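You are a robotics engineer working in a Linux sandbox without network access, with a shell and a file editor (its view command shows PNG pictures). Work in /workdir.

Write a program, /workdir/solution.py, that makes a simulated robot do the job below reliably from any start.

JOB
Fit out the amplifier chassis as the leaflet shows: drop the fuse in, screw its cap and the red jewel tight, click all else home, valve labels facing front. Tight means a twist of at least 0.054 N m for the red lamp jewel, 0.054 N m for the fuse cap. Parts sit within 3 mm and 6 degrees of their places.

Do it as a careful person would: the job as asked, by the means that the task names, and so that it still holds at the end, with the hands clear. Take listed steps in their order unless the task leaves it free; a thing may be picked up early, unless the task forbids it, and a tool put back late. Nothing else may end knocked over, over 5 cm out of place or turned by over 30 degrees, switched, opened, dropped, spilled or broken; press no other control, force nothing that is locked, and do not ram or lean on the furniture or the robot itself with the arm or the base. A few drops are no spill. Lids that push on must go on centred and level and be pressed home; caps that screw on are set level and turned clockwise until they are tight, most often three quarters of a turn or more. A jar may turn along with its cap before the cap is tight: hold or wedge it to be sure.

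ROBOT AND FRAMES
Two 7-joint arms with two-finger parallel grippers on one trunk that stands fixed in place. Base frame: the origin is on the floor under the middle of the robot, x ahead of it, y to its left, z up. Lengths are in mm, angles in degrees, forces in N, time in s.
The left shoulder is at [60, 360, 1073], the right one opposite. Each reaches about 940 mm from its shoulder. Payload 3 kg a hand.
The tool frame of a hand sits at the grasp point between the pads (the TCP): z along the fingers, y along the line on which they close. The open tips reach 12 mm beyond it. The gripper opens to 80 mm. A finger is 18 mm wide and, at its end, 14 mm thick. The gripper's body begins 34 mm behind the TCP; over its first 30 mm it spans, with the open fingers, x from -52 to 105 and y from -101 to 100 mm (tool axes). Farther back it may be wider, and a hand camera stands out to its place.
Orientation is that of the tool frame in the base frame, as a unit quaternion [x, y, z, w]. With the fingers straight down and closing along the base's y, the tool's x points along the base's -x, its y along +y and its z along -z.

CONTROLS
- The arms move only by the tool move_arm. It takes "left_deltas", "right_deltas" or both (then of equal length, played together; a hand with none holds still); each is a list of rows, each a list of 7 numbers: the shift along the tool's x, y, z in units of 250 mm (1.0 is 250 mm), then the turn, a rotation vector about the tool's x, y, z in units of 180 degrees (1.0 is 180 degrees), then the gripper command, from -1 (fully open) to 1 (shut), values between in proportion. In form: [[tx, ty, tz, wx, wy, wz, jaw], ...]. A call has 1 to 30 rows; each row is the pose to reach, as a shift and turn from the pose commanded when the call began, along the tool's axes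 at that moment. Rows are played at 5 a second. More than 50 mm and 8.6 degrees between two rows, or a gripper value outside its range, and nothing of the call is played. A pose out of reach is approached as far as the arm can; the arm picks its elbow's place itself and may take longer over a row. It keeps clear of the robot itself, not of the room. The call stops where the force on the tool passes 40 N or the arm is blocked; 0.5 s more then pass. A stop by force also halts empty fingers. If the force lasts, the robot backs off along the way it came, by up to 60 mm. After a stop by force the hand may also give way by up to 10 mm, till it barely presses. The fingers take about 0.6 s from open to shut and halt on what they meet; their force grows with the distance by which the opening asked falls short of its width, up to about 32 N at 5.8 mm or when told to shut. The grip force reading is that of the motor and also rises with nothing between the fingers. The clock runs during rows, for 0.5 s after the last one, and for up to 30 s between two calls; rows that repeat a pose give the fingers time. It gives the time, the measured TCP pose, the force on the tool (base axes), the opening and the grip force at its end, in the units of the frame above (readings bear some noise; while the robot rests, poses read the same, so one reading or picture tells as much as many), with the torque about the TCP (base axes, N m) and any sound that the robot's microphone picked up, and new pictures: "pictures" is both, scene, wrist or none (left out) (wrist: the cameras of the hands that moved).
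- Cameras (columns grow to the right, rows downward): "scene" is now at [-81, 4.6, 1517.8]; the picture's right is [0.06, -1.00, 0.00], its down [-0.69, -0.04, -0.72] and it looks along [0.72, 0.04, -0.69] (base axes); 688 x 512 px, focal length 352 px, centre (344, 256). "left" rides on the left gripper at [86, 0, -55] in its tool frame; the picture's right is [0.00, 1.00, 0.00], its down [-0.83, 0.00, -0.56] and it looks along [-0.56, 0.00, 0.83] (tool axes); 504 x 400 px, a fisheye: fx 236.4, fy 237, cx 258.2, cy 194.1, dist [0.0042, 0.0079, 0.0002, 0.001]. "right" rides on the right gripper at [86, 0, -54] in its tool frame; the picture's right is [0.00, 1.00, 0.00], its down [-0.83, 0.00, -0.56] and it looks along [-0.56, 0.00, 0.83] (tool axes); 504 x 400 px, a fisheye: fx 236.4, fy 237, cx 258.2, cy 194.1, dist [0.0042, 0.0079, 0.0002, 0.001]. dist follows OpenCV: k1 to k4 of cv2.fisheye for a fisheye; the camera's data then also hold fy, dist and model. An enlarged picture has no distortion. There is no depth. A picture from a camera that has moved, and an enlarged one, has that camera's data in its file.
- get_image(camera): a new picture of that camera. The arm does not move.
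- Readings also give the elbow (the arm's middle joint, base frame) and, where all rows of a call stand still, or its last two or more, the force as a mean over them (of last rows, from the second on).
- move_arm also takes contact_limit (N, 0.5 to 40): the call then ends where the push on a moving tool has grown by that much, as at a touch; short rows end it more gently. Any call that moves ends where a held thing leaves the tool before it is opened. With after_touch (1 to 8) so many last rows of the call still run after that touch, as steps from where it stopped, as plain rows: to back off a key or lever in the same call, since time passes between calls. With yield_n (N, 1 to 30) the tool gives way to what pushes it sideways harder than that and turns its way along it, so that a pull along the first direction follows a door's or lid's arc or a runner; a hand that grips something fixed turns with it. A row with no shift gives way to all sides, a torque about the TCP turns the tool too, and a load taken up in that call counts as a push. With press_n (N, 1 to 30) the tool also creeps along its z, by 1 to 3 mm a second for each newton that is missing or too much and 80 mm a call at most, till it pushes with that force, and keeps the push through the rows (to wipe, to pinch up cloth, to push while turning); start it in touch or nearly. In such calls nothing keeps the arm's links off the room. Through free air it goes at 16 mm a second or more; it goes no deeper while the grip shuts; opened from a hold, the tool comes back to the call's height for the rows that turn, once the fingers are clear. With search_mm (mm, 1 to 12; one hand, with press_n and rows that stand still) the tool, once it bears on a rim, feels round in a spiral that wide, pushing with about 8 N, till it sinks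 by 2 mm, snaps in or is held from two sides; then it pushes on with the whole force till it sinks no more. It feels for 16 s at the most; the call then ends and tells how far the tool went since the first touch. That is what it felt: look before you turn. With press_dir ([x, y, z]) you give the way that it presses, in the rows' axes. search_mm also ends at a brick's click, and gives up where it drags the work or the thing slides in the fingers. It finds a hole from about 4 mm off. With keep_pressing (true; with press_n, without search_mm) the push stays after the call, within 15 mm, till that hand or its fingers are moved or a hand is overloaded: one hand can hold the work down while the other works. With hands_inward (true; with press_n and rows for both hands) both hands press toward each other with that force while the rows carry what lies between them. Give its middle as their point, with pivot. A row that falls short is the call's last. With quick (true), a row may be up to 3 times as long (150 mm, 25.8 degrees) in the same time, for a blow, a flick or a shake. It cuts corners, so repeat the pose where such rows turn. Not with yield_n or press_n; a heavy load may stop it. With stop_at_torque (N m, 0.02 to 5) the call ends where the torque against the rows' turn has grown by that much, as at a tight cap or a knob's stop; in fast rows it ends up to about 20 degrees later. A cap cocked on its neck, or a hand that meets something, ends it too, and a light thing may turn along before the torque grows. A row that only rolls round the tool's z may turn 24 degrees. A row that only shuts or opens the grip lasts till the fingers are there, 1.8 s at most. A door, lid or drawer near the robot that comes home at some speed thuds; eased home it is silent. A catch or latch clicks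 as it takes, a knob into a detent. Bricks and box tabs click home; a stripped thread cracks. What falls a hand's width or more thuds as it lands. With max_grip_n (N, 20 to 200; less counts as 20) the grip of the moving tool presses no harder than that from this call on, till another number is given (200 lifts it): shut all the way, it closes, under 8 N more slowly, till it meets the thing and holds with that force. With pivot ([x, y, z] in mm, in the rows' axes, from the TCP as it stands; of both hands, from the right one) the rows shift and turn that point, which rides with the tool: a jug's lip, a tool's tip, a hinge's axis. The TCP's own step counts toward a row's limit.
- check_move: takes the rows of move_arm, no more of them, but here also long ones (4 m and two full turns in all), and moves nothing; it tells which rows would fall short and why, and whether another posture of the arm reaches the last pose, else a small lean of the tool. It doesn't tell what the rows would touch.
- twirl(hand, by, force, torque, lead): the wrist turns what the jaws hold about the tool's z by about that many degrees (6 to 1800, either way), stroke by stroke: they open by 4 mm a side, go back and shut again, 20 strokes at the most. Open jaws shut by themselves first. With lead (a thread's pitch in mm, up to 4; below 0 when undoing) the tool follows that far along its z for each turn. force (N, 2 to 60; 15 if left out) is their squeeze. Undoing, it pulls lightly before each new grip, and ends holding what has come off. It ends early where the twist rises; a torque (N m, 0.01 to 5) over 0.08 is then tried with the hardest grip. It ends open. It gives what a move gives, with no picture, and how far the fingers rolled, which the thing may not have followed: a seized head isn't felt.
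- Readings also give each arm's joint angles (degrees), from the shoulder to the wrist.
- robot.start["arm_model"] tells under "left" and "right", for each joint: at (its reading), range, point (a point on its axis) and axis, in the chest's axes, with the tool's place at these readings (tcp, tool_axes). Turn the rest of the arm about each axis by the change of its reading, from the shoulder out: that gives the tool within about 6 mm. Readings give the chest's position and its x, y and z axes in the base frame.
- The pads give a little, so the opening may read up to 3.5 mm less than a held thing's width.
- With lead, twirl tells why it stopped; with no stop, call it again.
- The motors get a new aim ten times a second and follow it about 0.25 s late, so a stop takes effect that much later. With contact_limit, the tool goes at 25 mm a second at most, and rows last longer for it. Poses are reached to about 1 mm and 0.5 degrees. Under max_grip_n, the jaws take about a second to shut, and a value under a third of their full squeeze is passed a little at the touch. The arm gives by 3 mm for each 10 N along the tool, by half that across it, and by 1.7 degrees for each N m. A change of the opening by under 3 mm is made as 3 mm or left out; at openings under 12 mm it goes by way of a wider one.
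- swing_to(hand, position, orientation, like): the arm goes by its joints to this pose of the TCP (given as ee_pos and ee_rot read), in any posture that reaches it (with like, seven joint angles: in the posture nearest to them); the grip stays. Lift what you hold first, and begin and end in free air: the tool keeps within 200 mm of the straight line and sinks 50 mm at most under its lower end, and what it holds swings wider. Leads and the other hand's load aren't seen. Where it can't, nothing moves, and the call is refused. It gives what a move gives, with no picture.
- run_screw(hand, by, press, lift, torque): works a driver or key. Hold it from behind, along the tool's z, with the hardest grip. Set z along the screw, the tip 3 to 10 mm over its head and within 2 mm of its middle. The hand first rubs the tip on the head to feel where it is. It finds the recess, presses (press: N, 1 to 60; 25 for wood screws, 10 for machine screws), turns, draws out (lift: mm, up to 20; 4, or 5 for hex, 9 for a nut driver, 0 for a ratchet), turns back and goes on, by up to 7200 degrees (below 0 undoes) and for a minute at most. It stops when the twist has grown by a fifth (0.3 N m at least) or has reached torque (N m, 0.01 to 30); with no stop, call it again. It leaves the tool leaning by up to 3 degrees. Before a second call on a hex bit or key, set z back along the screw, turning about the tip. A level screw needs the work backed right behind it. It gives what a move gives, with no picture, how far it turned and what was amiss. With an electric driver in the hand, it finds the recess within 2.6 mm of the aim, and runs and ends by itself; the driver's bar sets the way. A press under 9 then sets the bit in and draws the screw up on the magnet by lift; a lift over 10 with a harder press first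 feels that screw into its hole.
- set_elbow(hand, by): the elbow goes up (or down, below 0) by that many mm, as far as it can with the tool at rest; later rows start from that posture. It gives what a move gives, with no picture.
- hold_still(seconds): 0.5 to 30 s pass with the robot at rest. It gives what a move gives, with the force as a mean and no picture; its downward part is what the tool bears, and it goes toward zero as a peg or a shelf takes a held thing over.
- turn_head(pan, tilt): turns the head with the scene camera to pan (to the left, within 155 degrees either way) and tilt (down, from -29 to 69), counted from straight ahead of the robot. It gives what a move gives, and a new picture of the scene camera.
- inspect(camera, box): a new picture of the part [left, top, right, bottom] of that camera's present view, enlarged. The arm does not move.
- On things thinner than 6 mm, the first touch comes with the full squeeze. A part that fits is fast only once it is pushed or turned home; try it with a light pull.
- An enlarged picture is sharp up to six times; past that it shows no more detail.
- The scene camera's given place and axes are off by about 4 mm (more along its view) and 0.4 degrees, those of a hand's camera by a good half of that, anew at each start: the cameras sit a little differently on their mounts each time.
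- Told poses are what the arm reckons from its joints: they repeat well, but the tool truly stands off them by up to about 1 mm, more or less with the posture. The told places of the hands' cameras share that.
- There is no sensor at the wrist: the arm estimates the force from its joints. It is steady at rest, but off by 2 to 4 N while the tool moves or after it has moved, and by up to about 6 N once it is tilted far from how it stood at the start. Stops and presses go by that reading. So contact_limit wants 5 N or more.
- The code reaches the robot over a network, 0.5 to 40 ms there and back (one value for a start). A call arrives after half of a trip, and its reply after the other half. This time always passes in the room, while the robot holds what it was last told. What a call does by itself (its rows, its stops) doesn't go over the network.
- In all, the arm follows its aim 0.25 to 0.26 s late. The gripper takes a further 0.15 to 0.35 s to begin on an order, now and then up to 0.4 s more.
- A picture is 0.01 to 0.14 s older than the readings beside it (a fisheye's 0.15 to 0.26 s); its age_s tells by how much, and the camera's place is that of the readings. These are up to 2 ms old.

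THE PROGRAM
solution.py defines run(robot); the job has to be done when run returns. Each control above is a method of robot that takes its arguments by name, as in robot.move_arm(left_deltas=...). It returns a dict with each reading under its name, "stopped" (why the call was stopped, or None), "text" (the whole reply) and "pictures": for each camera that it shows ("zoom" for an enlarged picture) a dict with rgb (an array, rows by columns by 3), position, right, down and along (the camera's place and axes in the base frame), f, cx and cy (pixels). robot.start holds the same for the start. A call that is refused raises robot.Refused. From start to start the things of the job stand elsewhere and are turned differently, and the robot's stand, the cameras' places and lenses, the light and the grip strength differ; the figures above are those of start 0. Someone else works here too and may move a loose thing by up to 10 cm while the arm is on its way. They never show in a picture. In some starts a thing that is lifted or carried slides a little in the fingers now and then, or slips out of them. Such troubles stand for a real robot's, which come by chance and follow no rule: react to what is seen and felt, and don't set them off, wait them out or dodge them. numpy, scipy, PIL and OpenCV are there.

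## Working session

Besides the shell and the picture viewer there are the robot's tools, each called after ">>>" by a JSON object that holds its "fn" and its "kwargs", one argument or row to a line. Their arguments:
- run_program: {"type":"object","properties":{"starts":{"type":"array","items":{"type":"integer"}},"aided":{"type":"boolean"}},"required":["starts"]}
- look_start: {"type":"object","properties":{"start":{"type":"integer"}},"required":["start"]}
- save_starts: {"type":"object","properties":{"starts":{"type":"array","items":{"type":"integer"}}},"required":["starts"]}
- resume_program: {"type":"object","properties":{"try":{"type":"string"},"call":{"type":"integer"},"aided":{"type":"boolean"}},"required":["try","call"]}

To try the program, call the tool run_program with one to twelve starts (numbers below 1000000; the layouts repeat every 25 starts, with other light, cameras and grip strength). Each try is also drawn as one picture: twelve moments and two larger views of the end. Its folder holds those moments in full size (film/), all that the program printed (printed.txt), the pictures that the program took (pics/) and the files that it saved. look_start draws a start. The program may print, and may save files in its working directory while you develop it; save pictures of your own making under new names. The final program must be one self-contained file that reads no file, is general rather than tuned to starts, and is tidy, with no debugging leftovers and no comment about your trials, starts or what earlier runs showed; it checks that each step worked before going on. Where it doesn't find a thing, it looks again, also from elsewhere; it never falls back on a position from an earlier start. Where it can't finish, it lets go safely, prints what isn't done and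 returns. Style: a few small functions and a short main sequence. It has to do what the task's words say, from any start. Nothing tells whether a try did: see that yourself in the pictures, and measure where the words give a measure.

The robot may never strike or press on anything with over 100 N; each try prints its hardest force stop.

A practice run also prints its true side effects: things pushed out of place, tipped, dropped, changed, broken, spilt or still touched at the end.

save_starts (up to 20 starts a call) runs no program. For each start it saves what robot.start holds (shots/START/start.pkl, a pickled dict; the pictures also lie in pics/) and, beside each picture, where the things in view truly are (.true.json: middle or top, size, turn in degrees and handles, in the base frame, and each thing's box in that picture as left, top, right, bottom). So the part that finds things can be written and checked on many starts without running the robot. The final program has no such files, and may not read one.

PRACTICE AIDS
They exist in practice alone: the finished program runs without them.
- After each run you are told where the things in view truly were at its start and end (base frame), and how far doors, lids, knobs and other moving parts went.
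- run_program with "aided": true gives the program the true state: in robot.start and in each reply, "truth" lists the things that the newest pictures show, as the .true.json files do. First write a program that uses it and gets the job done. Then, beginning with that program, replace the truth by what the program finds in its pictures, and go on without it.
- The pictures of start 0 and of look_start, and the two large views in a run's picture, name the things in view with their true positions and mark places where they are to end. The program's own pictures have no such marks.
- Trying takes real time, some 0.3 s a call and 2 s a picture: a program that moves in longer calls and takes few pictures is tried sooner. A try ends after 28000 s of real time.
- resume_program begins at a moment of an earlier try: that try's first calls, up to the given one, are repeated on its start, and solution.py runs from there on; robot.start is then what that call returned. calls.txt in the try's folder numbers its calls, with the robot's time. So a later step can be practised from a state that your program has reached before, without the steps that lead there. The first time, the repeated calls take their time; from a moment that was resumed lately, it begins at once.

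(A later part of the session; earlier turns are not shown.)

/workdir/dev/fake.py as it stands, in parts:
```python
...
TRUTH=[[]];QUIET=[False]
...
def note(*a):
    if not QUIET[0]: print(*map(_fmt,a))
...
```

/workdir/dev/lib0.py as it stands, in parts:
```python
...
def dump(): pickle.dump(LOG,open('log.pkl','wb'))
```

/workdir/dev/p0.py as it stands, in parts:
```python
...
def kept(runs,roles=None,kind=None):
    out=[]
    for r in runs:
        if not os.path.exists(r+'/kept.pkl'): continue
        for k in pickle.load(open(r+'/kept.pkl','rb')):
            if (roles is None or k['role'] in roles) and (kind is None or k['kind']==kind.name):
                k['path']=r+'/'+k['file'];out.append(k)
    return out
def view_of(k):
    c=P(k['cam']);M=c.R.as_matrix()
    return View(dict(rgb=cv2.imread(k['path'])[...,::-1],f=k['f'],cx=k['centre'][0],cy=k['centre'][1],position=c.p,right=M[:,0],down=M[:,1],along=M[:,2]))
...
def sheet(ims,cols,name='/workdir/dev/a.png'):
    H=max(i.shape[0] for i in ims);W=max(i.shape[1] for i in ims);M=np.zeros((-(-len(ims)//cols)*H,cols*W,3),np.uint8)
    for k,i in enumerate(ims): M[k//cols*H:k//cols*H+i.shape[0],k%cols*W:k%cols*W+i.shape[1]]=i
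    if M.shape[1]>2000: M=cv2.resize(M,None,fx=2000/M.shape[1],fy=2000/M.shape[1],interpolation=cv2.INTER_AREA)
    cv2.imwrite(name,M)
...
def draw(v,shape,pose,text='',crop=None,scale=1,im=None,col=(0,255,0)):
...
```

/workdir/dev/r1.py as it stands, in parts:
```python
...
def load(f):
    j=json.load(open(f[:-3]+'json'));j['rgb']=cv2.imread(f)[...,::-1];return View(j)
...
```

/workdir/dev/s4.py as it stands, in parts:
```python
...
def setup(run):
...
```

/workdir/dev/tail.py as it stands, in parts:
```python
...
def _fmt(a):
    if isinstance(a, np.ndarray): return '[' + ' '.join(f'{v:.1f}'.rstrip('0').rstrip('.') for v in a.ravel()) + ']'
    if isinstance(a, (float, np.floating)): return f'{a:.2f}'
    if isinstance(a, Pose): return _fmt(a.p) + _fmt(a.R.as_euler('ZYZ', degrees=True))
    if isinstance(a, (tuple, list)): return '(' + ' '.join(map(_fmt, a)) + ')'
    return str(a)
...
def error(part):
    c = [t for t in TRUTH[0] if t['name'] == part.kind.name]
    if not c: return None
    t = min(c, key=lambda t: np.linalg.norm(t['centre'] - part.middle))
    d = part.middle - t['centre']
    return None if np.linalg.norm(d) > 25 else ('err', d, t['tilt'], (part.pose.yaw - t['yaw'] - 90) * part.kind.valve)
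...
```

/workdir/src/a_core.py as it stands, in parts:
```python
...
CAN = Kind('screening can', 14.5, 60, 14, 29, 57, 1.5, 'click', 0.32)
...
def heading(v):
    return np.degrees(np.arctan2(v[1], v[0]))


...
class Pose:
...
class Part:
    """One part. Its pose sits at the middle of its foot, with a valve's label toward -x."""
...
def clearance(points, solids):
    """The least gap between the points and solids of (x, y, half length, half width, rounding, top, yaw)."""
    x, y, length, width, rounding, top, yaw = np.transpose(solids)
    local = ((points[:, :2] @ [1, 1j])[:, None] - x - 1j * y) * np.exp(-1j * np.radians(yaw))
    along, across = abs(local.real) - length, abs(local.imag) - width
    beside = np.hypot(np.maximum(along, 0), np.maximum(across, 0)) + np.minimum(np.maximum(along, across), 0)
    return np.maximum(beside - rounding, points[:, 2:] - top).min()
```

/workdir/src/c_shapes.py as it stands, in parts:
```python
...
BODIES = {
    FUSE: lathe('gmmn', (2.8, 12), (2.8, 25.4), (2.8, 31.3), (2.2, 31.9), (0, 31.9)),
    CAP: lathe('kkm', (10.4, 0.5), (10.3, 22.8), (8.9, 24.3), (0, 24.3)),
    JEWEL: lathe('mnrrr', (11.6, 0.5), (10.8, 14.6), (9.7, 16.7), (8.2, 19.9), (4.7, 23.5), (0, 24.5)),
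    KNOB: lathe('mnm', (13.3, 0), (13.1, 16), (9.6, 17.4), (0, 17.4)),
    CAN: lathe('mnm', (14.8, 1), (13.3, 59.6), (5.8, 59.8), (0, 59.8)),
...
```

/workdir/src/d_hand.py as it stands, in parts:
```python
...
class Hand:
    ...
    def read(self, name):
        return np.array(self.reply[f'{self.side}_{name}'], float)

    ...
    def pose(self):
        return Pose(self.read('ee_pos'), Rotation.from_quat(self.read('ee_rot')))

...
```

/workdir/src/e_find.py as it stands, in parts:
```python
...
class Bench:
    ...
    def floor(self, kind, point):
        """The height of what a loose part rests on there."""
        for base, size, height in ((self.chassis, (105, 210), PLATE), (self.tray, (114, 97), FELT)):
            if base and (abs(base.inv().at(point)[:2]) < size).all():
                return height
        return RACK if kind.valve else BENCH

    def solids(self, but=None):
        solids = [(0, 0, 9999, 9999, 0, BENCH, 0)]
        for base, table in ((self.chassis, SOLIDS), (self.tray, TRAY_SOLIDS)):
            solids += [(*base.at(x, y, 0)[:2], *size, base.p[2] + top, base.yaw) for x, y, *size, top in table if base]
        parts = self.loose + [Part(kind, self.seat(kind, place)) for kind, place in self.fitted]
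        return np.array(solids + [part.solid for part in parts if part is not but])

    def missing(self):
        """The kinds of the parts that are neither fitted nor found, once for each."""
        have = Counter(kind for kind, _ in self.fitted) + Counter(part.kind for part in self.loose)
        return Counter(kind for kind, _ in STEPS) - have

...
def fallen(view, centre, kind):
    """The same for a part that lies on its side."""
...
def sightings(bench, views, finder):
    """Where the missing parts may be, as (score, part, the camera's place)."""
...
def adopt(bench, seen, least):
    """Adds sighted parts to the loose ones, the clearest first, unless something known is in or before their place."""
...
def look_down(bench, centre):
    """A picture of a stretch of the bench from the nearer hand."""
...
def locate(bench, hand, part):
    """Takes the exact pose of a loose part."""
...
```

```bash
cd /workdir; cat dev/tail.py; cat dev/p0.py; cat dev/fake.py; cat dev/s4.py; cat dev/s5.py; ls runs | tail -30; ls dev; cat notes.txt | head -30
```

```text
import pickle as _pk, time as _time
_LOG = []; _KEPT = []; TRUTH = [[]]
_out = open('notes.txt', 'w')
def _fmt(a):
    if isinstance(a, np.ndarray): return '[' + ' '.join(f'{v:.1f}'.rstrip('0').rstrip('.') for v in a.ravel()) + ']'
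    if isinstance(a, (float, np.floating)): return f'{a:.2f}'
    if isinstance(a, Pose): return _fmt(a.p) + _fmt(a.R.as_euler('ZYZ', degrees=True))
    if isinstance(a, (tuple, list)): return '(' + ' '.join(map(_fmt, a)) + ')'
    return str(a)
_calls = [0]
def note(*a):
    _out.write(f'#{_calls[0]} ' + ' '.join(map(_fmt, a)) + '\n'); _out.flush()
def _m(p): return (p.p, p.R.as_quat())
def keep(view, role, hand=None, part=None, **more):
    name = f'k{_calls[0]:04d}_{role}.png'
    cv2.imwrite(name, view.rgb[..., ::-1].astype(np.uint8))
    _KEPT.append(dict(file=name, n=_calls[0], role=role, f=view.f, centre=view.centre, cam=_m(view.pose), side=hand and hand.side, tool=hand and _m(hand.pose),
                      opening=hand and hand.read('opening'), kind=part and part.kind.name, guess=part and _m(part.pose), truth=TRUTH[0], **more))
    _pk.dump(_KEPT, open('kept.pkl', 'wb'))
class _Spy:
    def __init__(s, robot): s._r = robot; s.start = robot.start; s.Refused = robot.Refused
    def __getattr__(s, name):
        f = getattr(s._r, name)
        def call(**kw):
            r = f(**kw); _calls[0] += 1
            extra = [l for l in r['text'].split('\n') if not l.startswith(('left_', 'right_', 'chest', 'head', 'time_s', 'left joints', 'right joints', 'stops so far', 'taken')) and 'times; it has' not in l and 'changed by as much' not in l]
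            if extra and name != 'check_move': note('   >', name, ' | '.join(extra).replace('; the commanded pose is now the measured one', '')[:300])
            if r.get('pictures'): TRUTH[0] = list(r.get('truth') or [])
            _LOG.append((_calls[0], name, {k: v for k, v in kw.items() if 'deltas' not in k}, {k: v for k, v in r.items() if k not in ('pictures', 'text', 'truth')}))
            return r
        return call
def error(part):
    c = [t for t in TRUTH[0] if t['name'] == part.kind.name]
    if not c: return None
    t = min(c, key=lambda t: np.linalg.norm(t['centre'] - part.middle))
    d = part.middle - t['centre']
    return None if np.linalg.norm(d) > 25 else ('err', d, t['tilt'], (part.pose.yaw - t['yaw'] - 90) * part.kind.valve)
_look = Head.look
def _kept_look(self, point, *a):
    v = _look(self, point, *a); keep(v, 'cell', centre3=point, size=a); return v
Head.look = _kept_look
_run = run
def run(robot):
    import warnings; warnings.simplefilter('ignore')
    t = _time.time()
    try: (globals().get('dev_run') or _run)(_Spy(robot))
    except Exception:
        import traceback; note(traceback.format_exc()); print('CRASH', traceback.format_exc()[-200:])
    finally: note('real time', _time.time() - t, 'cpu', _time.process_time()); _pk.dump(_LOG, open('log.pkl', 'wb'))
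# perception workbench
import pickle,glob,os,sys,warnings;warnings.simplefilter('ignore')
exec(open('/workdir/src/a_core.py').read());exec(open('/workdir/src/b_view.py').read())
np.set_printoptions(precision=1,suppress=True,linewidth=200)
KINDS={k.name:k for k,_ in STEPS}
def P(m): return Pose(m[0],Rotation.from_quat(m[1]))
def kept(runs,roles=None,kind=None):
    out=[]
    for r in runs:
        if not os.path.exists(r+'/kept.pkl'): continue
        for k in pickle.load(open(r+'/kept.pkl','rb')):
            if (roles is None or k['role'] in roles) and (kind is None or k['kind']==kind.name):
                k['path']=r+'/'+k['file'];out.append(k)
    return out
def view_of(k):
    c=P(k['cam']);M=c.R.as_matrix()
    return View(dict(rgb=cv2.imread(k['path'])[...,::-1],f=k['f'],cx=k['centre'][0],cy=k['centre'][1],position=c.p,right=M[:,0],down=M[:,1],along=M[:,2]))
def true_pose(k,kind=None,near=None):
    kind=kind or KINDS[k['kind']];near=Part(kind,P(k['guess'])).middle if near is None else near
    c=[t for t in k['truth'] if t['name']==kind.name]
    if not c: return None
    t=min(c,key=lambda t:np.linalg.norm(np.array(t['centre'])-near))
    if t['tilt']>1.5 or np.linalg.norm(np.array(t['centre'])-near)>20: return None
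    return Pose([*t['centre'][:2],t['foot_top_z'][0]],spin(t['yaw']+90 if kind.valve else 0))
def sheet(ims,cols,name='/workdir/dev/a.png'):
    H=max(i.shape[0] for i in ims);W=max(i.shape[1] for i in ims);M=np.zeros((-(-len(ims)//cols)*H,cols*W,3),np.uint8)
    for k,i in enumerate(ims): M[k//cols*H:k//cols*H+i.shape[0],k%cols*W:k%cols*W+i.shape[1]]=i
    if M.shape[1]>2000: M=cv2.resize(M,None,fx=2000/M.shape[1],fy=2000/M.shape[1],interpolation=cv2.INTER_AREA)
    cv2.imwrite(name,M)
FULL=['/workdir/runs/020_start2','/workdir/runs/020_start17','/workdir/runs/021_start1']
exec(open('/workdir/src/c_shapes.py').read());exec(open('/workdir/src/c_fit.py').read())
XY=np.eye(6)[:2]
def draw(v,shape,pose,text='',crop=None,scale=1,im=None,col=(0,255,0)):
    if im is None: im=np.ascontiguousarray(cv2.resize((255*(v.rgb/255)**.75)[...,::-1].astype(np.uint8),None,fx=scale,fy=scale))
    pts,n=outline(v,shape,pose);px=(v.pixels(pts)+.5)*scale-.5
    for u in px:
        if abs(u).max()<5000: cv2.circle(im,(int(u[0]*8),int(u[1]*8)),8,col,-1,cv2.LINE_AA,3)
    if crop:
        c=(px.min(0)+px.max(0))/2;h=(px.max(0)-px.min(0)).max()*.62
        im=cv2.warpAffine(im,np.float32([[crop/2/h,0,crop/2-c[0]*crop/2/h],[0,crop/2/h,crop/2-c[1]*crop/2/h]]),(crop,crop),flags=cv2.INTER_CUBIC)
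    if text: cv2.putText(im,text,(3,14),0,.45,(0,255,255),1)
    return im
exec(open('/workdir/dev/p0.py').read())
for f in ('d_hand','e_find','f_job'): exec(open(f'/workdir/src/{f}.py').read())
TRUTH=[[]];QUIET=[False]
src=open('/workdir/dev/tail.py').read()
exec(src[src.index('def _fmt'):src.index('_calls = [0]')]);exec(src[src.index('def error'):src.index('_look = Head')])
def note(*a):
    if not QUIET[0]: print(*map(_fmt,a))
def keep(*a,**k): pass
def fake_bench():
    b=Bench.__new__(Bench);b.head=Head(None);b.hands=[]
    for side in('left','right'):
        h=Hand.__new__(Hand);h.side=side;h.load=None;b.hands.append(h)
    b.left,b.right=b.hands;b.chassis=b.home=b.tray=None;b.loose,b.fitted,b.done=[],[],[]
    return b
exec(open('/workdir/dev/fake.py').read())
import re,time
def lay(kind,mid,yaw): return Pose(mid,spin(yaw)*LYING)*Pose([0,0,-kind.height/2])
def freedoms(kind,pose):
    r=60/kind.height*1.5; arm=pose.p-Part(kind,pose).middle
    return np.r_[level(),[np.r_[np.cross(np.radians(r)*UP,arm),0,0,r]]]
def setup(run):
    b=fake_bench(); txt=open(run+'/notes.txt').read()
    f=lambda s:np.array(s.split(),float)
    m=re.findall(r'calibrated \w+ \d \[.*?\] \[(.*?)\] (\S+)',txt)[-1]; b.chassis=Pose(f(m[0]),spin(float(m[1])))
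    m=re.search(r'#\d+ chassis \[(.*?)\] (\S+)',txt); b.home=Pose(f(m[1]),spin(float(m[2])))
    m=re.search(r'tray \S+ \[(.*?)\] (\S+)',txt); b.tray=Pose(f(m[1]),spin(float(m[2])))
    for m in re.finditer(r'found (.*?) (\d\.\d+) \[(.*?)\]',txt):
        if float(m[2])>1.25: b.loose.append(Part(KINDS[m[1]],Pose(f(m[3]))))
    return b
def halves(view,shape,pose):
    e=shape.edges; along=abs(e[:,5])>.7*np.linalg.norm(e[:,3:6],axis=1)
    return [agreement(view,Shape(e[m],shape.patches),pose,np.zeros((1,6)),.5)[0] for m in (along,~along)]
if __name__=='__main__':
  for run in sorted(glob.glob('/workdir/runs/038_start*')):
    b=setup(run); K=[k for k in kept([run],['cell']) if tuple(k['size'])==(125,165,110)]
    true=np.array([905,-119,755] if run[-2:] in('t6','31') else [562,-222,755]); found=[]; t=time.time()
    for k in K:
        v=view_of(k); c=k['centre3']; b.head.whole=v
        hits=sorted((h for turn in range(0,180,10) for h in search(v,BODIES[CAN],lay(CAN,c+CAN.radius*UP,turn),(2,3))),key=score_of,reverse=True)
        ok=[]
        for s,p in hits:
            part=Part(CAN,p)
            if clearance(p.at(grid((0,0,1),(0,0,1),(0,60,5))),b.solids())>0 and not hidden(b,part) and all(np.linalg.norm(q.middle-part.middle)>20 for q in ok): ok.append(part)
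            if len(ok)==5: break
        for part in ok:
            s,p=refine(v,BODIES[CAN],part.pose,freedoms(CAN,part.pose)); found.append((s,*halves(v,BODIES[CAN],p),Part(CAN,p)))
    print(run,len(K),time.time()-t,b.home.p)
    for s,a,e,part in sorted(found,key=lambda f:-f[0])[:9]: print('  %.2f  %.2f %.2f'%(s,a,e),part.middle,round(heading(part.pose.axis)),'TRUE'*bool(np.linalg.norm(part.middle-true)<20))
exec(open('/workdir/dev/s4.py').read().split("if __name__")[0])
def quarters(view,shape,pose,kind):
    pts,n=outline(view,shape,pose)
    e=(sample(view.blurred(.7*view.scale(pose.p)),view.pixels(pts[None]))[0]*np.c_[(n**2).real,(n**2).imag]).sum(1)
    l=pose.inv().at(pts); h=kind.height
    side=l@np.cross(UP,pose.inv().at(view.pose.p))>0
    g=np.where(l[:,2]<2,0,np.where(l[:,2]>h-2,1,2+side))
    return np.array([e[g==i].mean() for i in range(4)])
def free(b,part):
    axis=part.pose.at(grid((0,0,1),(0,0,1),(0,part.kind.height,3)))
    sight=b.head.whole.pose.p-part.middle
    rays=axis[:,None]+np.arange(0,200,4)[:,None]*sight/np.linalg.norm(sight)
    l=b.home.inv().at(part.middle)
    return clearance(rays.reshape(-1,3),b.solids()[1:])>part.kind.radius*.6 and -300<l[0]<250 and abs(l[1])<560
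ims=[]
for run in sorted(glob.glob('/workdir/runs/038_start*'))[:3]:
    b=setup(run); K=[k for k in kept([run],['cell']) if tuple(k['size'])==(125,165,110)]
    true=np.array([905,-119,755] if run[-2:] in('t6','31') else [562,-222,755]); found=[]; t=time.time()
    for k in K:
        v=view_of(k); c=k['centre3']; b.head.whole=v
        if c[0]<420: continue
        hits=sorted((h for turn in range(0,180,10) for h in search(v,BODIES[CAN],lay(CAN,c+CAN.radius*UP,turn),(2,3))),key=score_of,reverse=True)
        ok=[]
        for s,p in hits[:200]:
            part=Part(CAN,p)
            if abs(b.floor(CAN,part.middle)-c[2])<10 and free(b,part) and all(np.linalg.norm(q.middle-part.middle)>20 for q in ok): ok.append(part)
            if len(ok)==5: break
        for part in ok:
            s,p=max((refine(v,BODIES[CAN],q,freedoms(CAN,q)) for q in (part.pose,lay(CAN,part.middle,heading(part.pose.axis)+180))),key=score_of); found.append((s,quarters(v,BODIES[CAN],p,CAN),Part(CAN,p),v))
    print(run,len(K),time.time()-t,b.home.p)
    for s,q,part,v in sorted(found,key=lambda f:-f[0]-np.linalg.norm(f[2].middle-true).__lt__(20))[:8]: 
        print('  %.2f '%s,(q*100).round(),part.middle,round(heading(part.pose.axis)),'TRUE'*bool(np.linalg.norm(part.middle-true)<20)); ims.append(draw(v,BODIES[CAN],part.pose,crop=240))
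sheet(ims,8)
022_start18
022_start3
022_start5
022_start9
023_start3
024_start5
025_start5
026_start5
027_start5
028_start5
029_start5
030_start5
031_start5
032_start5
033_start5
034_start5
035_start5
036_start5
037_start1
037_start10
037_start11
037_start13
037_start2
037_start4
037_start7
037_start8
038_start12
038_start31
038_start37
038_start6
a.png
aid.py
b.png
ba.pkl
ba0.py
ba1.py
ba2.py
ba3.py
build.sh
coarse.py
core.py
devtail.py
e2.py
e3.py
e4.py
explore1.py
fake.py
fit0.py
geo.py
hand.py
lib0.py
load.py
lying1.py
m.py
m0.png
m18.png
m9.png
mont.py
o.py
only_back.py
only_survey.py
p0.py
p1.py
p2.py
p3.py
p4.py
p5.py
push1.py
push2.py
push3.py
push4.py
push5.py
push6.py
push7.py
q1.py
q10.py
q11.py
q12.py
q13.py
q14.py
q2.py
q3.py
q4.py
q5.py
q6.py
q7.py
q8.py
q9.py
r1.py
r2.py
r3.py
r4.py
r5.py
r6.py
r7.py
r8.py
r9.py
s1.py
s2.py
s3.py
s4.py
s5.py
shapes0.py
spec.pkl
t1.py
t2.py
t3.py
t4.py
t5.py
t6.py
tab.py
tail.py
x.py
```

```bash
cd /workdir; diff old/src_v4/e_find.py src/e_find.py; diff old/src_v4/f_job.py src/f_job.py | head -150
```

```text
54c54
<             rest = Pose([450, 600 if hand is self.left else -400, 1080], attitude(0))
---
>             rest = Pose(REST[hand.side], attitude(0))
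91,122c91,135
< def sightings(view, centre, kind, lying):
<     """The likeliest poses of a kind of part round a point, with their scores."""
<     if lying:
<         shape, freedoms = BODIES[kind], level(60 / kind.height)
<         poses = [Pose(centre + kind.radius * UP, spin(turn) * LYING) for turn in range(0, 360, 15)]
<     else:
<         shape, freedoms = SHAPES[kind] + BLOCK if kind is FUSE else SHAPES[kind], level(kind.valve * 50 / kind.radius)
<         poses = [Pose(centre)]
<     found = sorted((hit for pose in poses for hit in search(view, shape, pose, (2, 3))), key=score_of, reverse=True)
<     return [refine(view, shape, pose, freedoms) for score, pose in found[:6] if score > kind.least / 2]
< 
< 
< def hidden(bench, part):
<     """Whether something known already stands in a part's place or in front of its top."""
<     sight = bench.head.whole.pose.p - part.top
<     ray = part.top + np.arange(0, 200, 4)[:, None] * sight / np.linalg.norm(sight)
<     return clearance(np.r_[[part.middle], ray], bench.solids()) < -3
< 
< 
< def find_parts(bench, views, lying):
<     """Adds the missing parts that show in the views to the loose ones, the clearest first."""
<     found = [(score / kind.least, Part(kind, pose)) for kind in bench.missing() for centre, view in views
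<              for score, pose in sightings(view, centre, kind, lying)]
<     for clarity, part in sorted(found, key=score_of, reverse=True):
<         rise = bench.floor(part.kind, part.middle) + lying * part.kind.radius - part.pose.p[2]
<         sight = bench.head.whole.pose.p - part.middle
<         part.pose += sight * rise / sight[2]
<         if abs(rise) > 10: continue
<         if clarity > 1 and part.kind in bench.missing() and not hidden(bench, part):
<             bench.loose.append(part)
<             note('   found', part.kind.name, clarity, part.pose.p, part.pose.yaw, lying, error(part))
<         elif clarity > .8 and error(part) is None and not hidden(bench, part): note('   false', part.kind.name, clarity, part.pose.p)
---
> def standing(view, centre, kind):
>     """The likeliest poses of an upright part round a point, with scores from 1 up for what counts as seen."""
>     shape = SHAPES[kind] + BLOCK if kind is FUSE else SHAPES[kind]
>     hits = [pose for score, pose in search(view, shape, Pose(centre), (2, 3))[:6] if score > kind.least / 2]
>     fits = [refine(view, shape, pose, level(kind.valve * 50 / kind.radius)) for pose in hits]
>     return [(score / kind.least, pose) for score, pose in fits]
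> 
> 
> def fallen(view, centre, kind):
>     """The same for a part that lies on its side."""
>     if kind not in FALLEN:
>         return []
>     poses = [laid(kind, centre + kind.radius * UP, turn) for turn in range(0, 180, 10)]
>     hits = sorted((hit for pose in poses for hit in search(view, FALLEN[kind], pose, (2, 3))), key=score_of)
>     fits = [refine_lying(view, FALLEN[kind], kind, pose) for _, pose in hits[-4:]]
>     return [(score / 0.17, pose) for score, pose in fits]
> 
> 
> def sightings(bench, views, finder):
>     """Where the missing parts may be, as (score, part, the camera's place)."""
>     for (centre, view), kind in product(views, bench.missing()):
>         for score, pose in finder(view, centre, kind):
>             part, eye = Part(kind, pose), view.pose.p
>             rise = bench.floor(kind, part.middle) + part.lying * kind.radius - pose.p[2]
>             if abs(rise) < 10:
>                 yield score, Part(kind, pose + (eye - part.middle) * rise / (eye - part.middle)[2]), eye
> 
> 
> def adopt(bench, seen, least):
>     """Adds sighted parts to the loose ones, the clearest first, unless something known is in or before their place."""
>     for score, part, eye in sorted(seen, key=score_of, reverse=True):
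>         if score > least and part.kind in bench.missing():
>             ray = part.top + np.arange(0, 200, 4)[:, None] * (eye - part.top) / np.linalg.norm(eye - part.top)
>             if clearance(np.r_[[part.middle], ray], bench.solids()) > -3:
>                 bench.loose.append(part)
>                 note('   found', part.kind.name, score, part.pose.p, part.pose.yaw, part.lying, error(part))
> 
> 
> def look_down(bench, centre):
>     """A picture of a stretch of the bench from the nearer hand."""
>     hand = bench.left if centre[1] > bench.home.p[1] - 200 else bench.right
>     bench.go(hand, hand.reaching(centre + [-60, 0, 270], hand.bearing(centre)))
>     view = hand.look(centre, 420)
>     keep(view, 'cell', centre3=centre, size=(0,))
>     return view
126c139,142
<     """Finds the chassis, the tray and every part that is not fitted yet."""
---
>     """Finds the chassis, the tray and every part that is not fitted yet, with the head and then with the hands."""
>     def from_head(centre):
>         return bench.head.look(centre, 125, 165, 110)
> 
130,137c146,155
<     bench.tray, bench.loose, views = find_tray(bench) or bench.tray, [], []
<     cells = [[[*bench.home.at(x, y, 0)[:2], FELT] for x in rows for y in (-420, -140, 140, 420)]
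<              for rows in ((-230, -30), (-430, 170))]
<     for centres in (cells[0], [bench.chassis.at(0, y, 0) for y in (-100, 100)], cells[1]):
<         if bench.missing():
<             views = [(centre, bench.head.look(centre, 125, 165, 110)) for centre in np.array(centres)]
<             for lying in (False,):
<                 find_parts(bench, views, lying)
---
>     bench.tray, bench.loose, seen = find_tray(bench) or bench.tray, [], []
>     front = bench.home.at(grid((-230, -30, 2), (-420, 420, 4), (FELT - PLATE, 0, 1)))
>     rest = np.r_[bench.home.at(grid((170, 170, 1), (-420, 420, 2), (FELT - PLATE, 0, 1))),
>                  bench.chassis.at(grid((0, 0, 1), (-100, 100, 2), (0, 0, 1)))]
>     for centres, look in ((front, from_head), (rest, from_head), (front, partial(look_down, bench))):
>         views = [(centre, look(centre)) for centre in centres if bench.missing()]
>         for finder in (standing, fallen):
>             seen += sightings(bench, views, finder)
>             adopt(bench, seen, 1.25)
>     adopt(bench, seen, 1)
151,152c169,172
<     guesses = part.pose, search(view, SHAPES[kind], part.pose)[0][1]
<     score, pose = max((refine(view, SHAPES[kind], guess, level()) for guess in guesses), key=score_of)
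---
>     shape = SHAPES[kind]
>     guesses = part.pose, search(view, shape, part.pose)[0][1]
>     score, pose = max((refine_lying(view, shape, kind, guess) if part.lying else refine(view, shape, guess, level())
>                        for guess in guesses), key=score_of)
144a145,179
> def span(kind, hold):
>     """The width of a part between the pads, for a pose of the tool in the part's frame."""
>     return kind.height if abs(hold.R.apply([0, 1, 0])[2]) > 0.7 else kind.width
> 
> 
> def room(bench, part, pose, hold):
>     """The gap, up to 15 mm, round the right hand with a part in this pose. It is negative where the hand can't get."""
>     hand, tool, solids = bench.right, pose * hold, bench.solids(part)
>     points, body = tool.at(gripper_points(span(part.kind, hold) + 14)), pose.at(hull(part.kind))
>     floor = body[:, 2].min() + 1
>     if not hand.reaches(tool) or abs(hand.roll(tool)) > 150 or points[:, 2].min() < floor:
>         return -1
>     return min(clearance(np.r_[points, body], solids[solids[:, 5] > floor]), 15)
> 
> 
> def plan_raising(bench, part):
>     """A hold on a lying part and a pose on the tray to bring it to: upright, or else lying handier for that."""
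>     kind, gap = part.kind, partial(room, bench, part)
>     spots = bench.tray.at(grid((-70, 50, 7), (-60, 60, 7), (FELT - TRAY_RIM, 0, 1)))
>     hold = raising = Pose([-3, 0, kind.height - 14], LYING.inv() * attitude(180, 22))
>     if gap(part.pose, raising) > 2:
>         goals = [(15, Pose(spot, spin(turn))) for spot in spots for turn in (90, 105)]
>     else:
>         tools = [Pose(part.middle, attitude(heading(part.pose.axis) + turn, lean, bench.right.bearing(part.middle)))
>                  * Pose([0, 0, -8 if turn % 180 else -4]) for lean in range(0, 49, 6) for turn in (0, 180, 90, 270)]
>         hold = max((part.pose.inv() * tool for tool in tools), key=lambda hold: min(gap(part.pose, hold), 4))
>         poses = [laid(kind, spot + kind.radius * UP, turn) for spot in spots for turn in range(0, 360, 20)]
>         goals = [(gap(pose, raising), pose) for pose in poses]
>     best, goal = max(((min(later, gap(pose, hold)), pose) for later, pose in goals if later > 0), key=score_of)
>     note('raising', best, gap(part.pose, hold), part.pose * hold, goal * hold)
>     if min(best, gap(part.pose, hold)) < 2:
>         raise Trouble(f'there is no room to stand the {kind.name} up')
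>     return hold, goal
> 
> 
147,152c182,184
< def pick(bench, part, hand, lean, twist):
<     kind = part.kind
<     hand.opening = kind.width + 14
<     bench.go(hand, grasp_pose(kind, part.pose, lean, twist) + (kind.depth + 50) * UP)
<     locate(bench, hand, part)
<     grasp = grasp_pose(kind, part.pose, lean, twist)
---
> def take(bench, hand, part, hold):
>     """Comes down on a part, grips it and lifts it off."""
>     kind, grasp = part.kind, part.pose * hold
156,157c188,189
<     note('grip', kind.name, hand.side, lean, twist, width, hand.read('wrist_force'))
<     if abs(width - kind.width) > 3:
---
>     note('grip', kind.name, hand.side, width, hand.read('wrist_force'))
>     if abs(width - span(kind, hold)) > 3:
163a196,203
> def pick(bench, part, hand, lean, twist):
>     hold = grasp_pose(part.kind, Pose(), lean, twist)
>     hand.opening = part.kind.width + 14
>     bench.go(hand, part.pose * hold + (part.kind.depth + 50) * UP)
>     locate(bench, hand, part)
>     take(bench, hand, part, hold)
> 
> 
165,166c205,206
<     kind, hand.load = hand.load.kind, None
<     hand.grip(kind.width + 14)
---
>     kind, width, hand.load = hand.load.kind, span(hand.load.kind, hand.load.pose.inv()), None
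>     hand.grip(width + 14)
180a221,239
> def stand_up(bench, part):
>     """Sets a lying part upright on the tray, if need be by way of a handier place."""
>     hand = bench.right
>     for _ in range(3):
>         bearing = hand.bearing(part.middle)
>         twist = (heading(part.pose.axis) - bearing + 90) % 180 - 90 + bearing
>         hand.opening = 80
>         bench.go(hand, hand.reaching(part.middle + spin(twist).apply([-35, 0, 130]), twist))
>         locate(bench, hand, part)
>         hold, goal = plan_raising(bench, part)
>         hand.opening = span(part.kind, hold) + 14
>         bench.go(hand, part.pose * hold + 60 * UP)
>         take(bench, hand, part, hold)
>         part = set_down(bench, hand, goal)
>         if not part.lying:
>             return part
>     raise Trouble(f'the {part.kind.name} does not come upright')
> 
> 
183c242
<     parts = [part for part in bench.loose if part.kind is kind and not part.lying]
---
>     parts = [part for part in bench.loose if part.kind is kind]
186c245,247
<     part = min(parts, key=lambda part: np.linalg.norm(part.top - seat.p))
---
>     part = min(parts, key=lambda part: (part.lying, np.linalg.norm(part.top - seat.p)))
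>     if part.lying:
>         part = stand_up(bench, part)
```

```bash
cd /workdir; export OMP_NUM_THREADS=1; cat > dev/u1.py <<'E'
exec(open('/workdir/dev/s4.py').read().split("if __name__")[0])
import sys
for run in sys.argv[1:]:
    b=setup(run); b.loose=[]
    K=[k for k in kept([run],['cell']) if tuple(k['size'])==(125,165,110)]
    print(run,len(K),b.home.p,b.chassis.p,b.tray.p,b.tray.yaw)
    TRUTH[0]=K[0]['truth']
    views=[(k['centre3'],view_of(k)) for k in K[:8]]
    seen=[];t=time.time()
    for finder in (standing,fallen):
        new=list(sightings(b,views,finder)); seen+=new
        if finder is fallen:
            for s,p,e in sorted(new,key=score_of,reverse=True)[:5]: print('     cand',p.kind.name,round(s,2),p.middle,round(heading(p.pose.axis)))
        QUIET[0]=finder is standing
        adopt(b,seen,1.25); QUIET[0]=False
        print(finder.__name__,time.time()-t,len(b.loose),[k.name for k in b.missing()])
    pickle.dump(([(p.kind.name,p.pose.p,p.pose.R.as_quat()) for p in b.loose]),open(run+'/loose.pkl','wb'))
E
(python3 dev/u1.py runs/038_start6 runs/038_start31 > /tmp/a.txt 2>&1 &) ; python3 dev/u1.py runs/038_start12 runs/038_start37; sleep 5; cat /tmp/a.txt
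```

```text
runs/038_start12 18 [819.7 225.  795.5] [733.2 223.3 795.5] [ 690.9 -130.2  752. ] 1.5999999999999999
standing 11.086198091506958 15 ['screening can']
     cand screening can 1.63 [ 558.1 -221.9  754.5] -82
     cand screening can 1.26 [792.4 580.9 754.5] 24
     cand screening can 1.19 [687.7 616.1 754.5] 80
     cand screening can 1.13 [858.3 595.7 754.5] 103
     cand screening can 1.1 [794.5 648.7 754.5] 30
   found screening can 1.63 [553.7 -192.2 754.5] -71.57 True (err [-3.9 0.1 -0.5] 90 -0.00)
fallen 25.84809160232544 16 []
runs/038_start37 18 [820.6 223.6 795.5] [738.8 221.7 795.5] [ 696.5 -130.1  752. ] 2.0
standing 10.864903450012207 15 ['screening can']
     cand screening can 1.86 [ 563.8 -222.3  754.5] -81
     cand screening can 1.3 [785.5 575.3 754.5] 25
     cand screening can 1.27 [ 556.9 -223.1  754.5] -88
     cand screening can 1.18 [786.3 639.5 754.5] 29
     cand screening can 1.08 [850.9 591.2 754.5] 105
   found screening can 1.86 [559.2 -192.6 754.5] -56.31 True (err [1.8 -0.3 -0.5] 90 -0.00)
fallen 26.194746494293213 16 []
runs/038_start6 8 [818.8 216.2 795.5] [730.3 218.1 795.5] [ 689.7 -115.1  752. ] -0.3
standing 11.493211269378662 15 ['screening can']
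     cand screening can 1.61 [ 890.5 -121.6  754.5] 83
     cand screening can 1.48 [788.8 635.4 754.5] 32
     cand screening can 1.48 [ 889.7 -120.5  754.5] -92
     cand screening can 1.31 [790.3 570.1 754.5] 24
     cand screening can 1.06 [753.8 560.1 754.5] 107
   found screening can 1.61 [886.8 -151.4 754.5] 56.31 True (err [-14.5 -2.6 -0.5] 90 -0.00)
fallen 26.425965070724487 16 []
runs/038_start31 18 [820.5 220.  795.5] [728.2 221.  795.5] [ 688.9 -113.7  752. ] -0.1
standing 11.199568033218384 15 ['screening can']
     cand screening can 1.64 [787.4 637.8 754.5] 34
     cand screening can 1.57 [ 888.8 -118.4  754.5] 85
     cand screening can 1.53 [789.4 573.1 754.5] 28
     cand screening can 1.48 [ 892.5 -118.8  754.5] 87
     cand screening can 1.23 [855.6 588.5 754.5] 109
   found screening can 1.64 [762.4 621.2 754.5] 45.00 True None
fallen 26.514851093292236 16 []
```

```bash
cd /workdir; export OMP_NUM_THREADS=1; cat > dev/u2.py <<'E'
exec(open('/workdir/dev/s4.py').read().split("if __name__")[0])
ims=[]
for run in ('runs/038_start31','runs/038_start6','runs/038_start12'):
    b=setup(run); b.loose=[]
    K=[k for k in kept([run],['cell']) if tuple(k['size'])==(125,165,110)][:8]
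    c=[]
    for k in K:
        v=view_of(k)
        c+=[(s,p,v) for s,p in fallen(v,k['centre3'],CAN) if abs(b.floor(CAN,Part(CAN,p).middle)-k['centre3'][2])<10]
    for s,p,v in sorted(c,key=score_of,reverse=True)[:5]:
        ims.append(draw(v,BODIES[CAN],p,'%.2f %s'%(s,Part(CAN,p).middle),crop=300))
sheet(ims,5)
E
python3 dev/u2.py; ls runs/038_start31 | head -50
```

```text
calls.txt
film
film.png
k0013_cell.png
k0115_cell.png
k0117_cell.png
k0118_cell.png
k0119_cell.png
k0120_cell.png
k0121_cell.png
k0122_cell.png
k0123_cell.png
k0124_cell.png
k0125_cell.png
k0126_cell.png
k0127_cell.png
k0128_cell.png
k0129_cell.png
k0130_cell.png
k0131_cell.png
k0132_cell.png
k0133_cell.png
k0134_cell.png
k0135_cell.png
k0136_cell.png
k0141_lying.png
k0143_lying.png
k0147_lying.png
k0151_lying.png
k0154_lying.png
k0156_lying.png
kept.pkl
log.pkl
loose.pkl
notes.txt
pics
printed.txt
solution.py
```

View /workdir/dev/a.png

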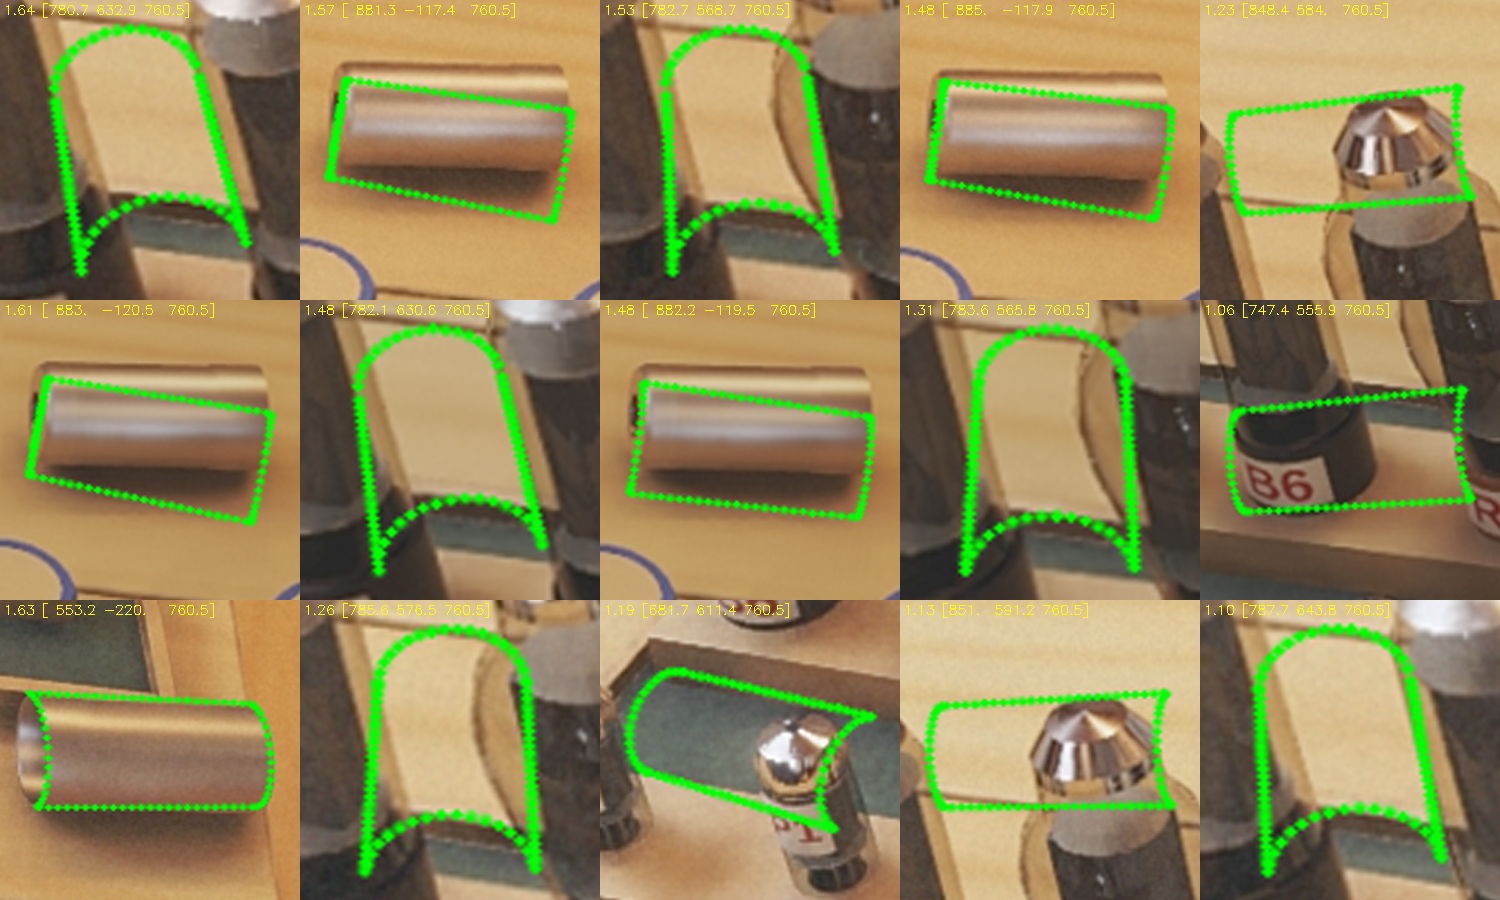

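```bash
cd /workdir; export OMP_NUM_THREADS=1; python3 - <<'E'
s=open('src/e_find.py').read()
old=s[s.index('def adopt('):s.index('def look_down(')]
new='''def in_sight(bench, part, eye):
    """Whether nothing known stands in a part's place, or hides its top or, if it lies, any of its length."""
    marks = np.linspace(part.top, part.pose.p if part.lying else part.top, 3)
    rays = marks + np.arange(0, 200, 4)[:, None, None] * (eye - part.top) / np.linalg.norm(eye - part.top)
    return clearance(np.vstack([part.middle, *rays]), bench.solids()) > (8 if part.lying else -3)


def adopt(bench, seen, least):
    """Adds sighted parts to the loose ones, the clearest first."""
    for score, part, eye in sorted(seen, key=score_of, reverse=True):
        if score > least and part.kind in bench.missing() and in_sight(bench, part, eye):
            bench.loose.append(part)
            note('   found', part.kind.name, score, part.pose.p, part.pose.yaw, part.lying, error(part))


'''
open('src/e_find.py','w').write(s.replace(old,new))
E
sed -i "s/for s,p,e in sorted(new,key=score_of,reverse=True)\[:5\]: print(/for s,p,e in sorted(new,key=score_of,reverse=True)[:8]: print(in_sight(b,p,e),/" dev/u1.py
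(python3 dev/u1.py runs/038_start6 runs/038_start31 > /tmp/a.txt 2>&1 &) ; python3 dev/u1.py runs/038_start12 runs/038_start37; sleep 5; cat /tmp/a.txt; cat dev/lying1.py
```

```text
runs/038_start12 18 [819.7 225.  795.5] [733.2 223.3 795.5] [ 690.9 -130.2  752. ] 1.5999999999999999
standing 11.879314422607422 15 ['screening can']
True      cand screening can 1.63 [ 558.1 -221.9  754.5] -82
False      cand screening can 1.26 [792.4 580.9 754.5] 24
False      cand screening can 1.19 [687.7 616.1 754.5] 80
False      cand screening can 1.13 [858.3 595.7 754.5] 103
False      cand screening can 1.1 [794.5 648.7 754.5] 30
False      cand screening can 0.98 [ 678.6 -237.9  754.5] -1
True      cand screening can 0.97 [ 876.1 -271.6  754.5] 174
True      cand screening can 0.93 [492.7 712.9 754.5] 54
   found screening can 1.63 [553.7 -192.2 754.5] -71.57 True (err [-3.9 0.1 -0.5] 90 -0.00)
fallen 27.28822898864746 16 []
runs/038_start37 18 [820.6 223.6 795.5] [738.8 221.7 795.5] [ 696.5 -130.1  752. ] 2.0
standing 12.039516925811768 15 ['screening can']
True      cand screening can 1.86 [ 563.8 -222.3  754.5] -81
False      cand screening can 1.3 [785.5 575.3 754.5] 25
True      cand screening can 1.27 [ 556.9 -223.1  754.5] -88
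False      cand screening can 1.18 [786.3 639.5 754.5] 29
False      cand screening can 1.08 [850.9 591.2 754.5] 105
False      cand screening can 1.04 [821.8 561.6 754.5] 26
False      cand screening can 1.0 [ 684.8 -238.6  754.5] 1
False      cand screening can 0.97 [681.6 609.9 754.5] 80
   found screening can 1.86 [559.2 -192.6 754.5] -56.31 True (err [1.8 -0.3 -0.5] 90 -0.00)
fallen 27.963183879852295 16 []
runs/038_start6 8 [818.8 216.2 795.5] [730.3 218.1 795.5] [ 689.7 -115.1  752. ] -0.3
standing 11.894752502441406 15 ['screening can']
True      cand screening can 1.61 [ 890.5 -121.6  754.5] 83
False      cand screening can 1.48 [788.8 635.4 754.5] 32
True      cand screening can 1.48 [ 889.7 -120.5  754.5] -92
False      cand screening can 1.31 [790.3 570.1 754.5] 24
False      cand screening can 1.06 [753.8 560.1 754.5] 107
False      cand screening can 1.03 [830.  558.9 754.5] 34
False      cand screening can 0.99 [690.4 605.7 754.5] 102
False      cand screening can 0.93 [623.7  -4.1 754.5] -7
   found screening can 1.61 [886.8 -151.4 754.5] 56.31 True (err [-14.5 -2.6 -0.5] 90 -0.00)
fallen 27.01076602935791 16 []
runs/038_start31 18 [820.5 220.  795.5] [728.2 221.  795.5] [ 688.9 -113.7  752. ] -0.1
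standing 11.648390531539917 15 ['screening can']
False      cand screening can 1.64 [787.4 637.8 754.5] 34
True      cand screening can 1.57 [ 888.8 -118.4  754.5] 85
False      cand screening can 1.53 [789.4 573.1 754.5] 28
True      cand screening can 1.48 [ 892.5 -118.8  754.5] 87
False      cand screening can 1.23 [855.6 588.5 754.5] 109
True      cand screening can 1.12 [ 894.5 -117.9  754.5] 92
False      cand screening can 1.12 [ 748.1 -190.8  760.5] 11
True      cand screening can 1.0 [622.3  -1.2 754.5] -3
   found screening can 1.57 [886.1 -148.3 754.5] 71.57 True (err [-16.2 0.6 -0.5] 90 -0.00)
fallen 26.853609800338745 16 []

def dev_run(robot):
    bench = Bench(robot)
    prepare(bench)
    can = [t for t in robot.start['truth'] if t['name'] == CAN.name and t['tilt'] > 45][0]
    note('truth', can, [k for k in can])
    part = Part(CAN, Pose(can['centre'], spin(can['yaw']) * LYING) * Pose([0, 0, -30]))
    hand = bench.right
    b = hand.bearing(part.middle)
    t0 = (can['yaw'] - b + 90) % 180 - 90 + b
    t1 = t0 + 180 if t0 - b < 0 else t0 - 180
    for twist in (t0, b, t1):
        for back, up in ((30, 120), (60, 100)):
            pose = hand.reaching(part.middle + spin(twist).apply([-back, 0, up]), twist)
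            while clearance(pose.at(hand.outline()), bench.solids()) < 12: pose += 5 * UP
            with suppress(Trouble):
                bench.go(hand, pose)
                keep(look_at(hand, part), 'lying', hand, part)
                note('look', twist, pose)
    bench.go(hand, hand.reaching(part.middle + 150 * UP, b))
    bench.park(hand)
```

```bash
cd /workdir; export OMP_NUM_THREADS=1; cat > dev/u3.py <<'E'
exec(open('/workdir/dev/s4.py').read().split("if __name__")[0])
ims=[]
for run in ('runs/038_start31','runs/038_start6','runs/038_start12','runs/038_start37'):
    b=setup(run); b.loose=[Part(KINDS[n],Pose(p,Rotation.from_quat(q))) for n,p,q in pickle.load(open(run+'/loose.pkl','rb'))]
    can=[p for p in b.loose if p.lying][0]
    for k in kept([run],['lying']):
        v=view_of(k); TRUTH[0]=k['truth']
        part=Part(CAN,can.pose)
        look_at=lambda h,p:v
        print(run,k['n'],_fmt(P(k['tool'])),end=' ')
        try: locate(b,None,part)
        except Trouble as t: print(t)
        print('      ',round(heading(part.pose.axis),1),round(heading(P(k['guess']).axis),1))
        ims.append(draw(v,BODIES[CAN],part.pose,'%d'%k['n'],crop=300))
sheet(ims,6)
E
python3 dev/u3.py
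```

```text
runs/038_start31 141 [909.1 -149 875.3][14.3 153 -83.8] located screening can 0.24 [16.5 -1.2 0] 63.43 (err [-3.2 -0.4 -0.5] 90 -0.00)
the screening can is not where it was
       84.8 98.0
runs/038_start31 143 [913.4 -178.4 855.4][12.1 153 -85.7] located screening can 0.25 [18.8 0.8 0] 63.43 (err [-2 1.5 -0.5] 90 -0.00)
the screening can is not where it was
       84.8 98.0
runs/038_start31 147 [876.1 -126.9 874.3][16.4 163 0.8] located screening can 0.26 [7.8 58.5 0] -161.57 (err [-9.1 -0.7 -0.5] 90 -0.00)
the screening can is not where it was
       84.8 98.0
runs/038_start31 151 [847.7 -134.9 854.3][18.3 172.3 2.4] located screening can 0.27 [20.3 -0.3 0] 63.43 (err [-0.6 0.4 -0.5] 90 -0.00)
the screening can is not where it was
       84.8 98.0
runs/038_start31 154 [900.5 -89.6 874.8][18 148.9 100.1] located screening can 0.28 [19 -0.5 0] 63.43 (err [-1.9 0.2 -0.5] 90 -0.00)
the screening can is not where it was
       84.8 98.0
runs/038_start31 156 [896.8 -59.9 854.7][20 145.1 101.8] located screening can 0.29 [17.6 -0.8 0] 63.43 (err [-2.7 -0.1 -0.5] 90 -0.00)
the screening can is not where it was
       84.8 98.0
runs/038_start6 128 [909.1 -148.8 874.9][13.7 152.8 -84.4] located screening can 0.21 [11.4 2.8 0] 19.65 (err [-4.6 0.3 -0.5] 90 -0.00)
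the screening can is not where it was
       83.0 98.0
runs/038_start6 131 [913.3 -178.4 854.9][11.4 152.9 -86.5] located screening can 0.23 [17.3 2.6 0] 33.69 (err [-1.8 0.2 -0.5] 90 -0.00)
the screening can is not where it was
       83.0 98.0
runs/038_start6 135 [875.9 -127.3 875.8][16.7 163 0.5] located screening can 0.25 [18 1.5 0] 33.69 (err [-0.9 -0.9 -0.5] 90 -0.00)
the screening can is not where it was
       83.0 98.0
runs/038_start6 139 [847.1 -135.6 854.9][13.8 172.2 -2] located screening can 0.24 [18.2 1.3 0] 33.69 (err [-0.9 -1.1 -0.5] 90 -0.00)
the screening can is not where it was
       83.0 98.0
runs/038_start6 143 [900.4 -89.4 875.1][18 149.2 100] located screening can 0.26 [16.1 1.7 0] 33.69 (err [-3.1 -0.7 -0.5] 90 -0.00)
the screening can is not where it was
       83.0 98.0
runs/038_start6 147 [896.8 -59.5 854.5][19.2 144.9 101.3] located screening can 0.26 [14.2 2.2 0] 33.69 (err [-3.8 -0.1 -0.5] 90 -0.00)
the screening can is not where it was
       83.0 98.0
runs/038_start12 132 [566.7 -251 875.5][94.1 179.8 -4.1] located screening can 0.44 [4 0.2 0] 0.00 (err [-0.1 0.3 -0.5] 90 -0.00)
       -81.8 -82.0
runs/038_start12 136 [570.5 -280.9 854.5][-67.4 179.5 -165.7] located screening can 0.44 [4.1 0.9 0] 0.00 (err [0.1 1 -0.5] 90 -0.00)
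       -81.8 -82.0
runs/038_start12 140 [533.1 -229.6 875.4][142.9 179.8 127.1] located screening can 0.24 [1.8 -61.2 0] 180.00 (err [-8.4 -1.4 -0.5] 90 0.00)
the screening can is not where it was
       -81.5 -82.0
runs/038_start12 142 [503.8 -237.8 854.9][142.6 179.8 127.4] located screening can 0.40 [14 -58.4 0] 206.57 (err [0.3 0.9 -0.5] 90 0.00)
       100.3 -82.0
runs/038_start12 146 [557.9 -193.1 875.4][94.2 179.8 175.8] located screening can 0.50 [4.8 0.7 0] 0.00 (err [0.3 0.8 -0.5] 90 -0.00)
       -82.7 -82.0
runs/038_start12 149 [553.7 -162.8 854.8][75.5 179.7 157.6] located screening can 0.52 [4.4 0.9 0] 0.00 (err [-0.1 0.9 -0.5] 90 -0.00)
       -82.7 -82.0
runs/038_start37 131 [565.2 -251.7 874.8][-22.6 179.6 -120.6] located screening can 0.44 [-2.2 1.3 0] -33.69 (err [-0.9 1 -0.5] 90 -0.00)
       -82.1 -82.0
runs/038_start37 135 [570.1 -281.1 854.2][75.6 179.5 -22.4] located screening can 0.44 [-1.6 0.9 0] -33.69 (err [-0.3 0.6 -0.5] 90 -0.00)
       -82.1 -82.0
runs/038_start37 137 [532.7 -230 875.1][-82.4 179.9 -97.6] located screening can 0.39 [0.1 1.9 0] -78.69 (err [-0 1.4 -0.5] 90 -0.00)
       -84.8 -82.0
runs/038_start37 141 [503.6 -238.6 855.6][116.3 179.6 100.6] located screening can 0.40 [-0.7 1.8 0] -78.69 (err [-0 1.4 -0.5] 90 -0.00)
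       -83.3 -82.0
runs/038_start37 145 [557.5 -192.3 875.3][75.7 179.7 157.5] located screening can 0.52 [-1.6 1.7 0] -78.69 (err [-0.4 1.4 -0.5] 90 -0.00)
       -82.4 -82.0
runs/038_start37 149 [554.3 -162.4 854.5][75.6 179.5 157.5] located screening can 0.52 [-1.7 1.2 0] -78.69 (err [-0.7 0.8 -0.5] 90 -0.00)
       -82.7 -82.0
```

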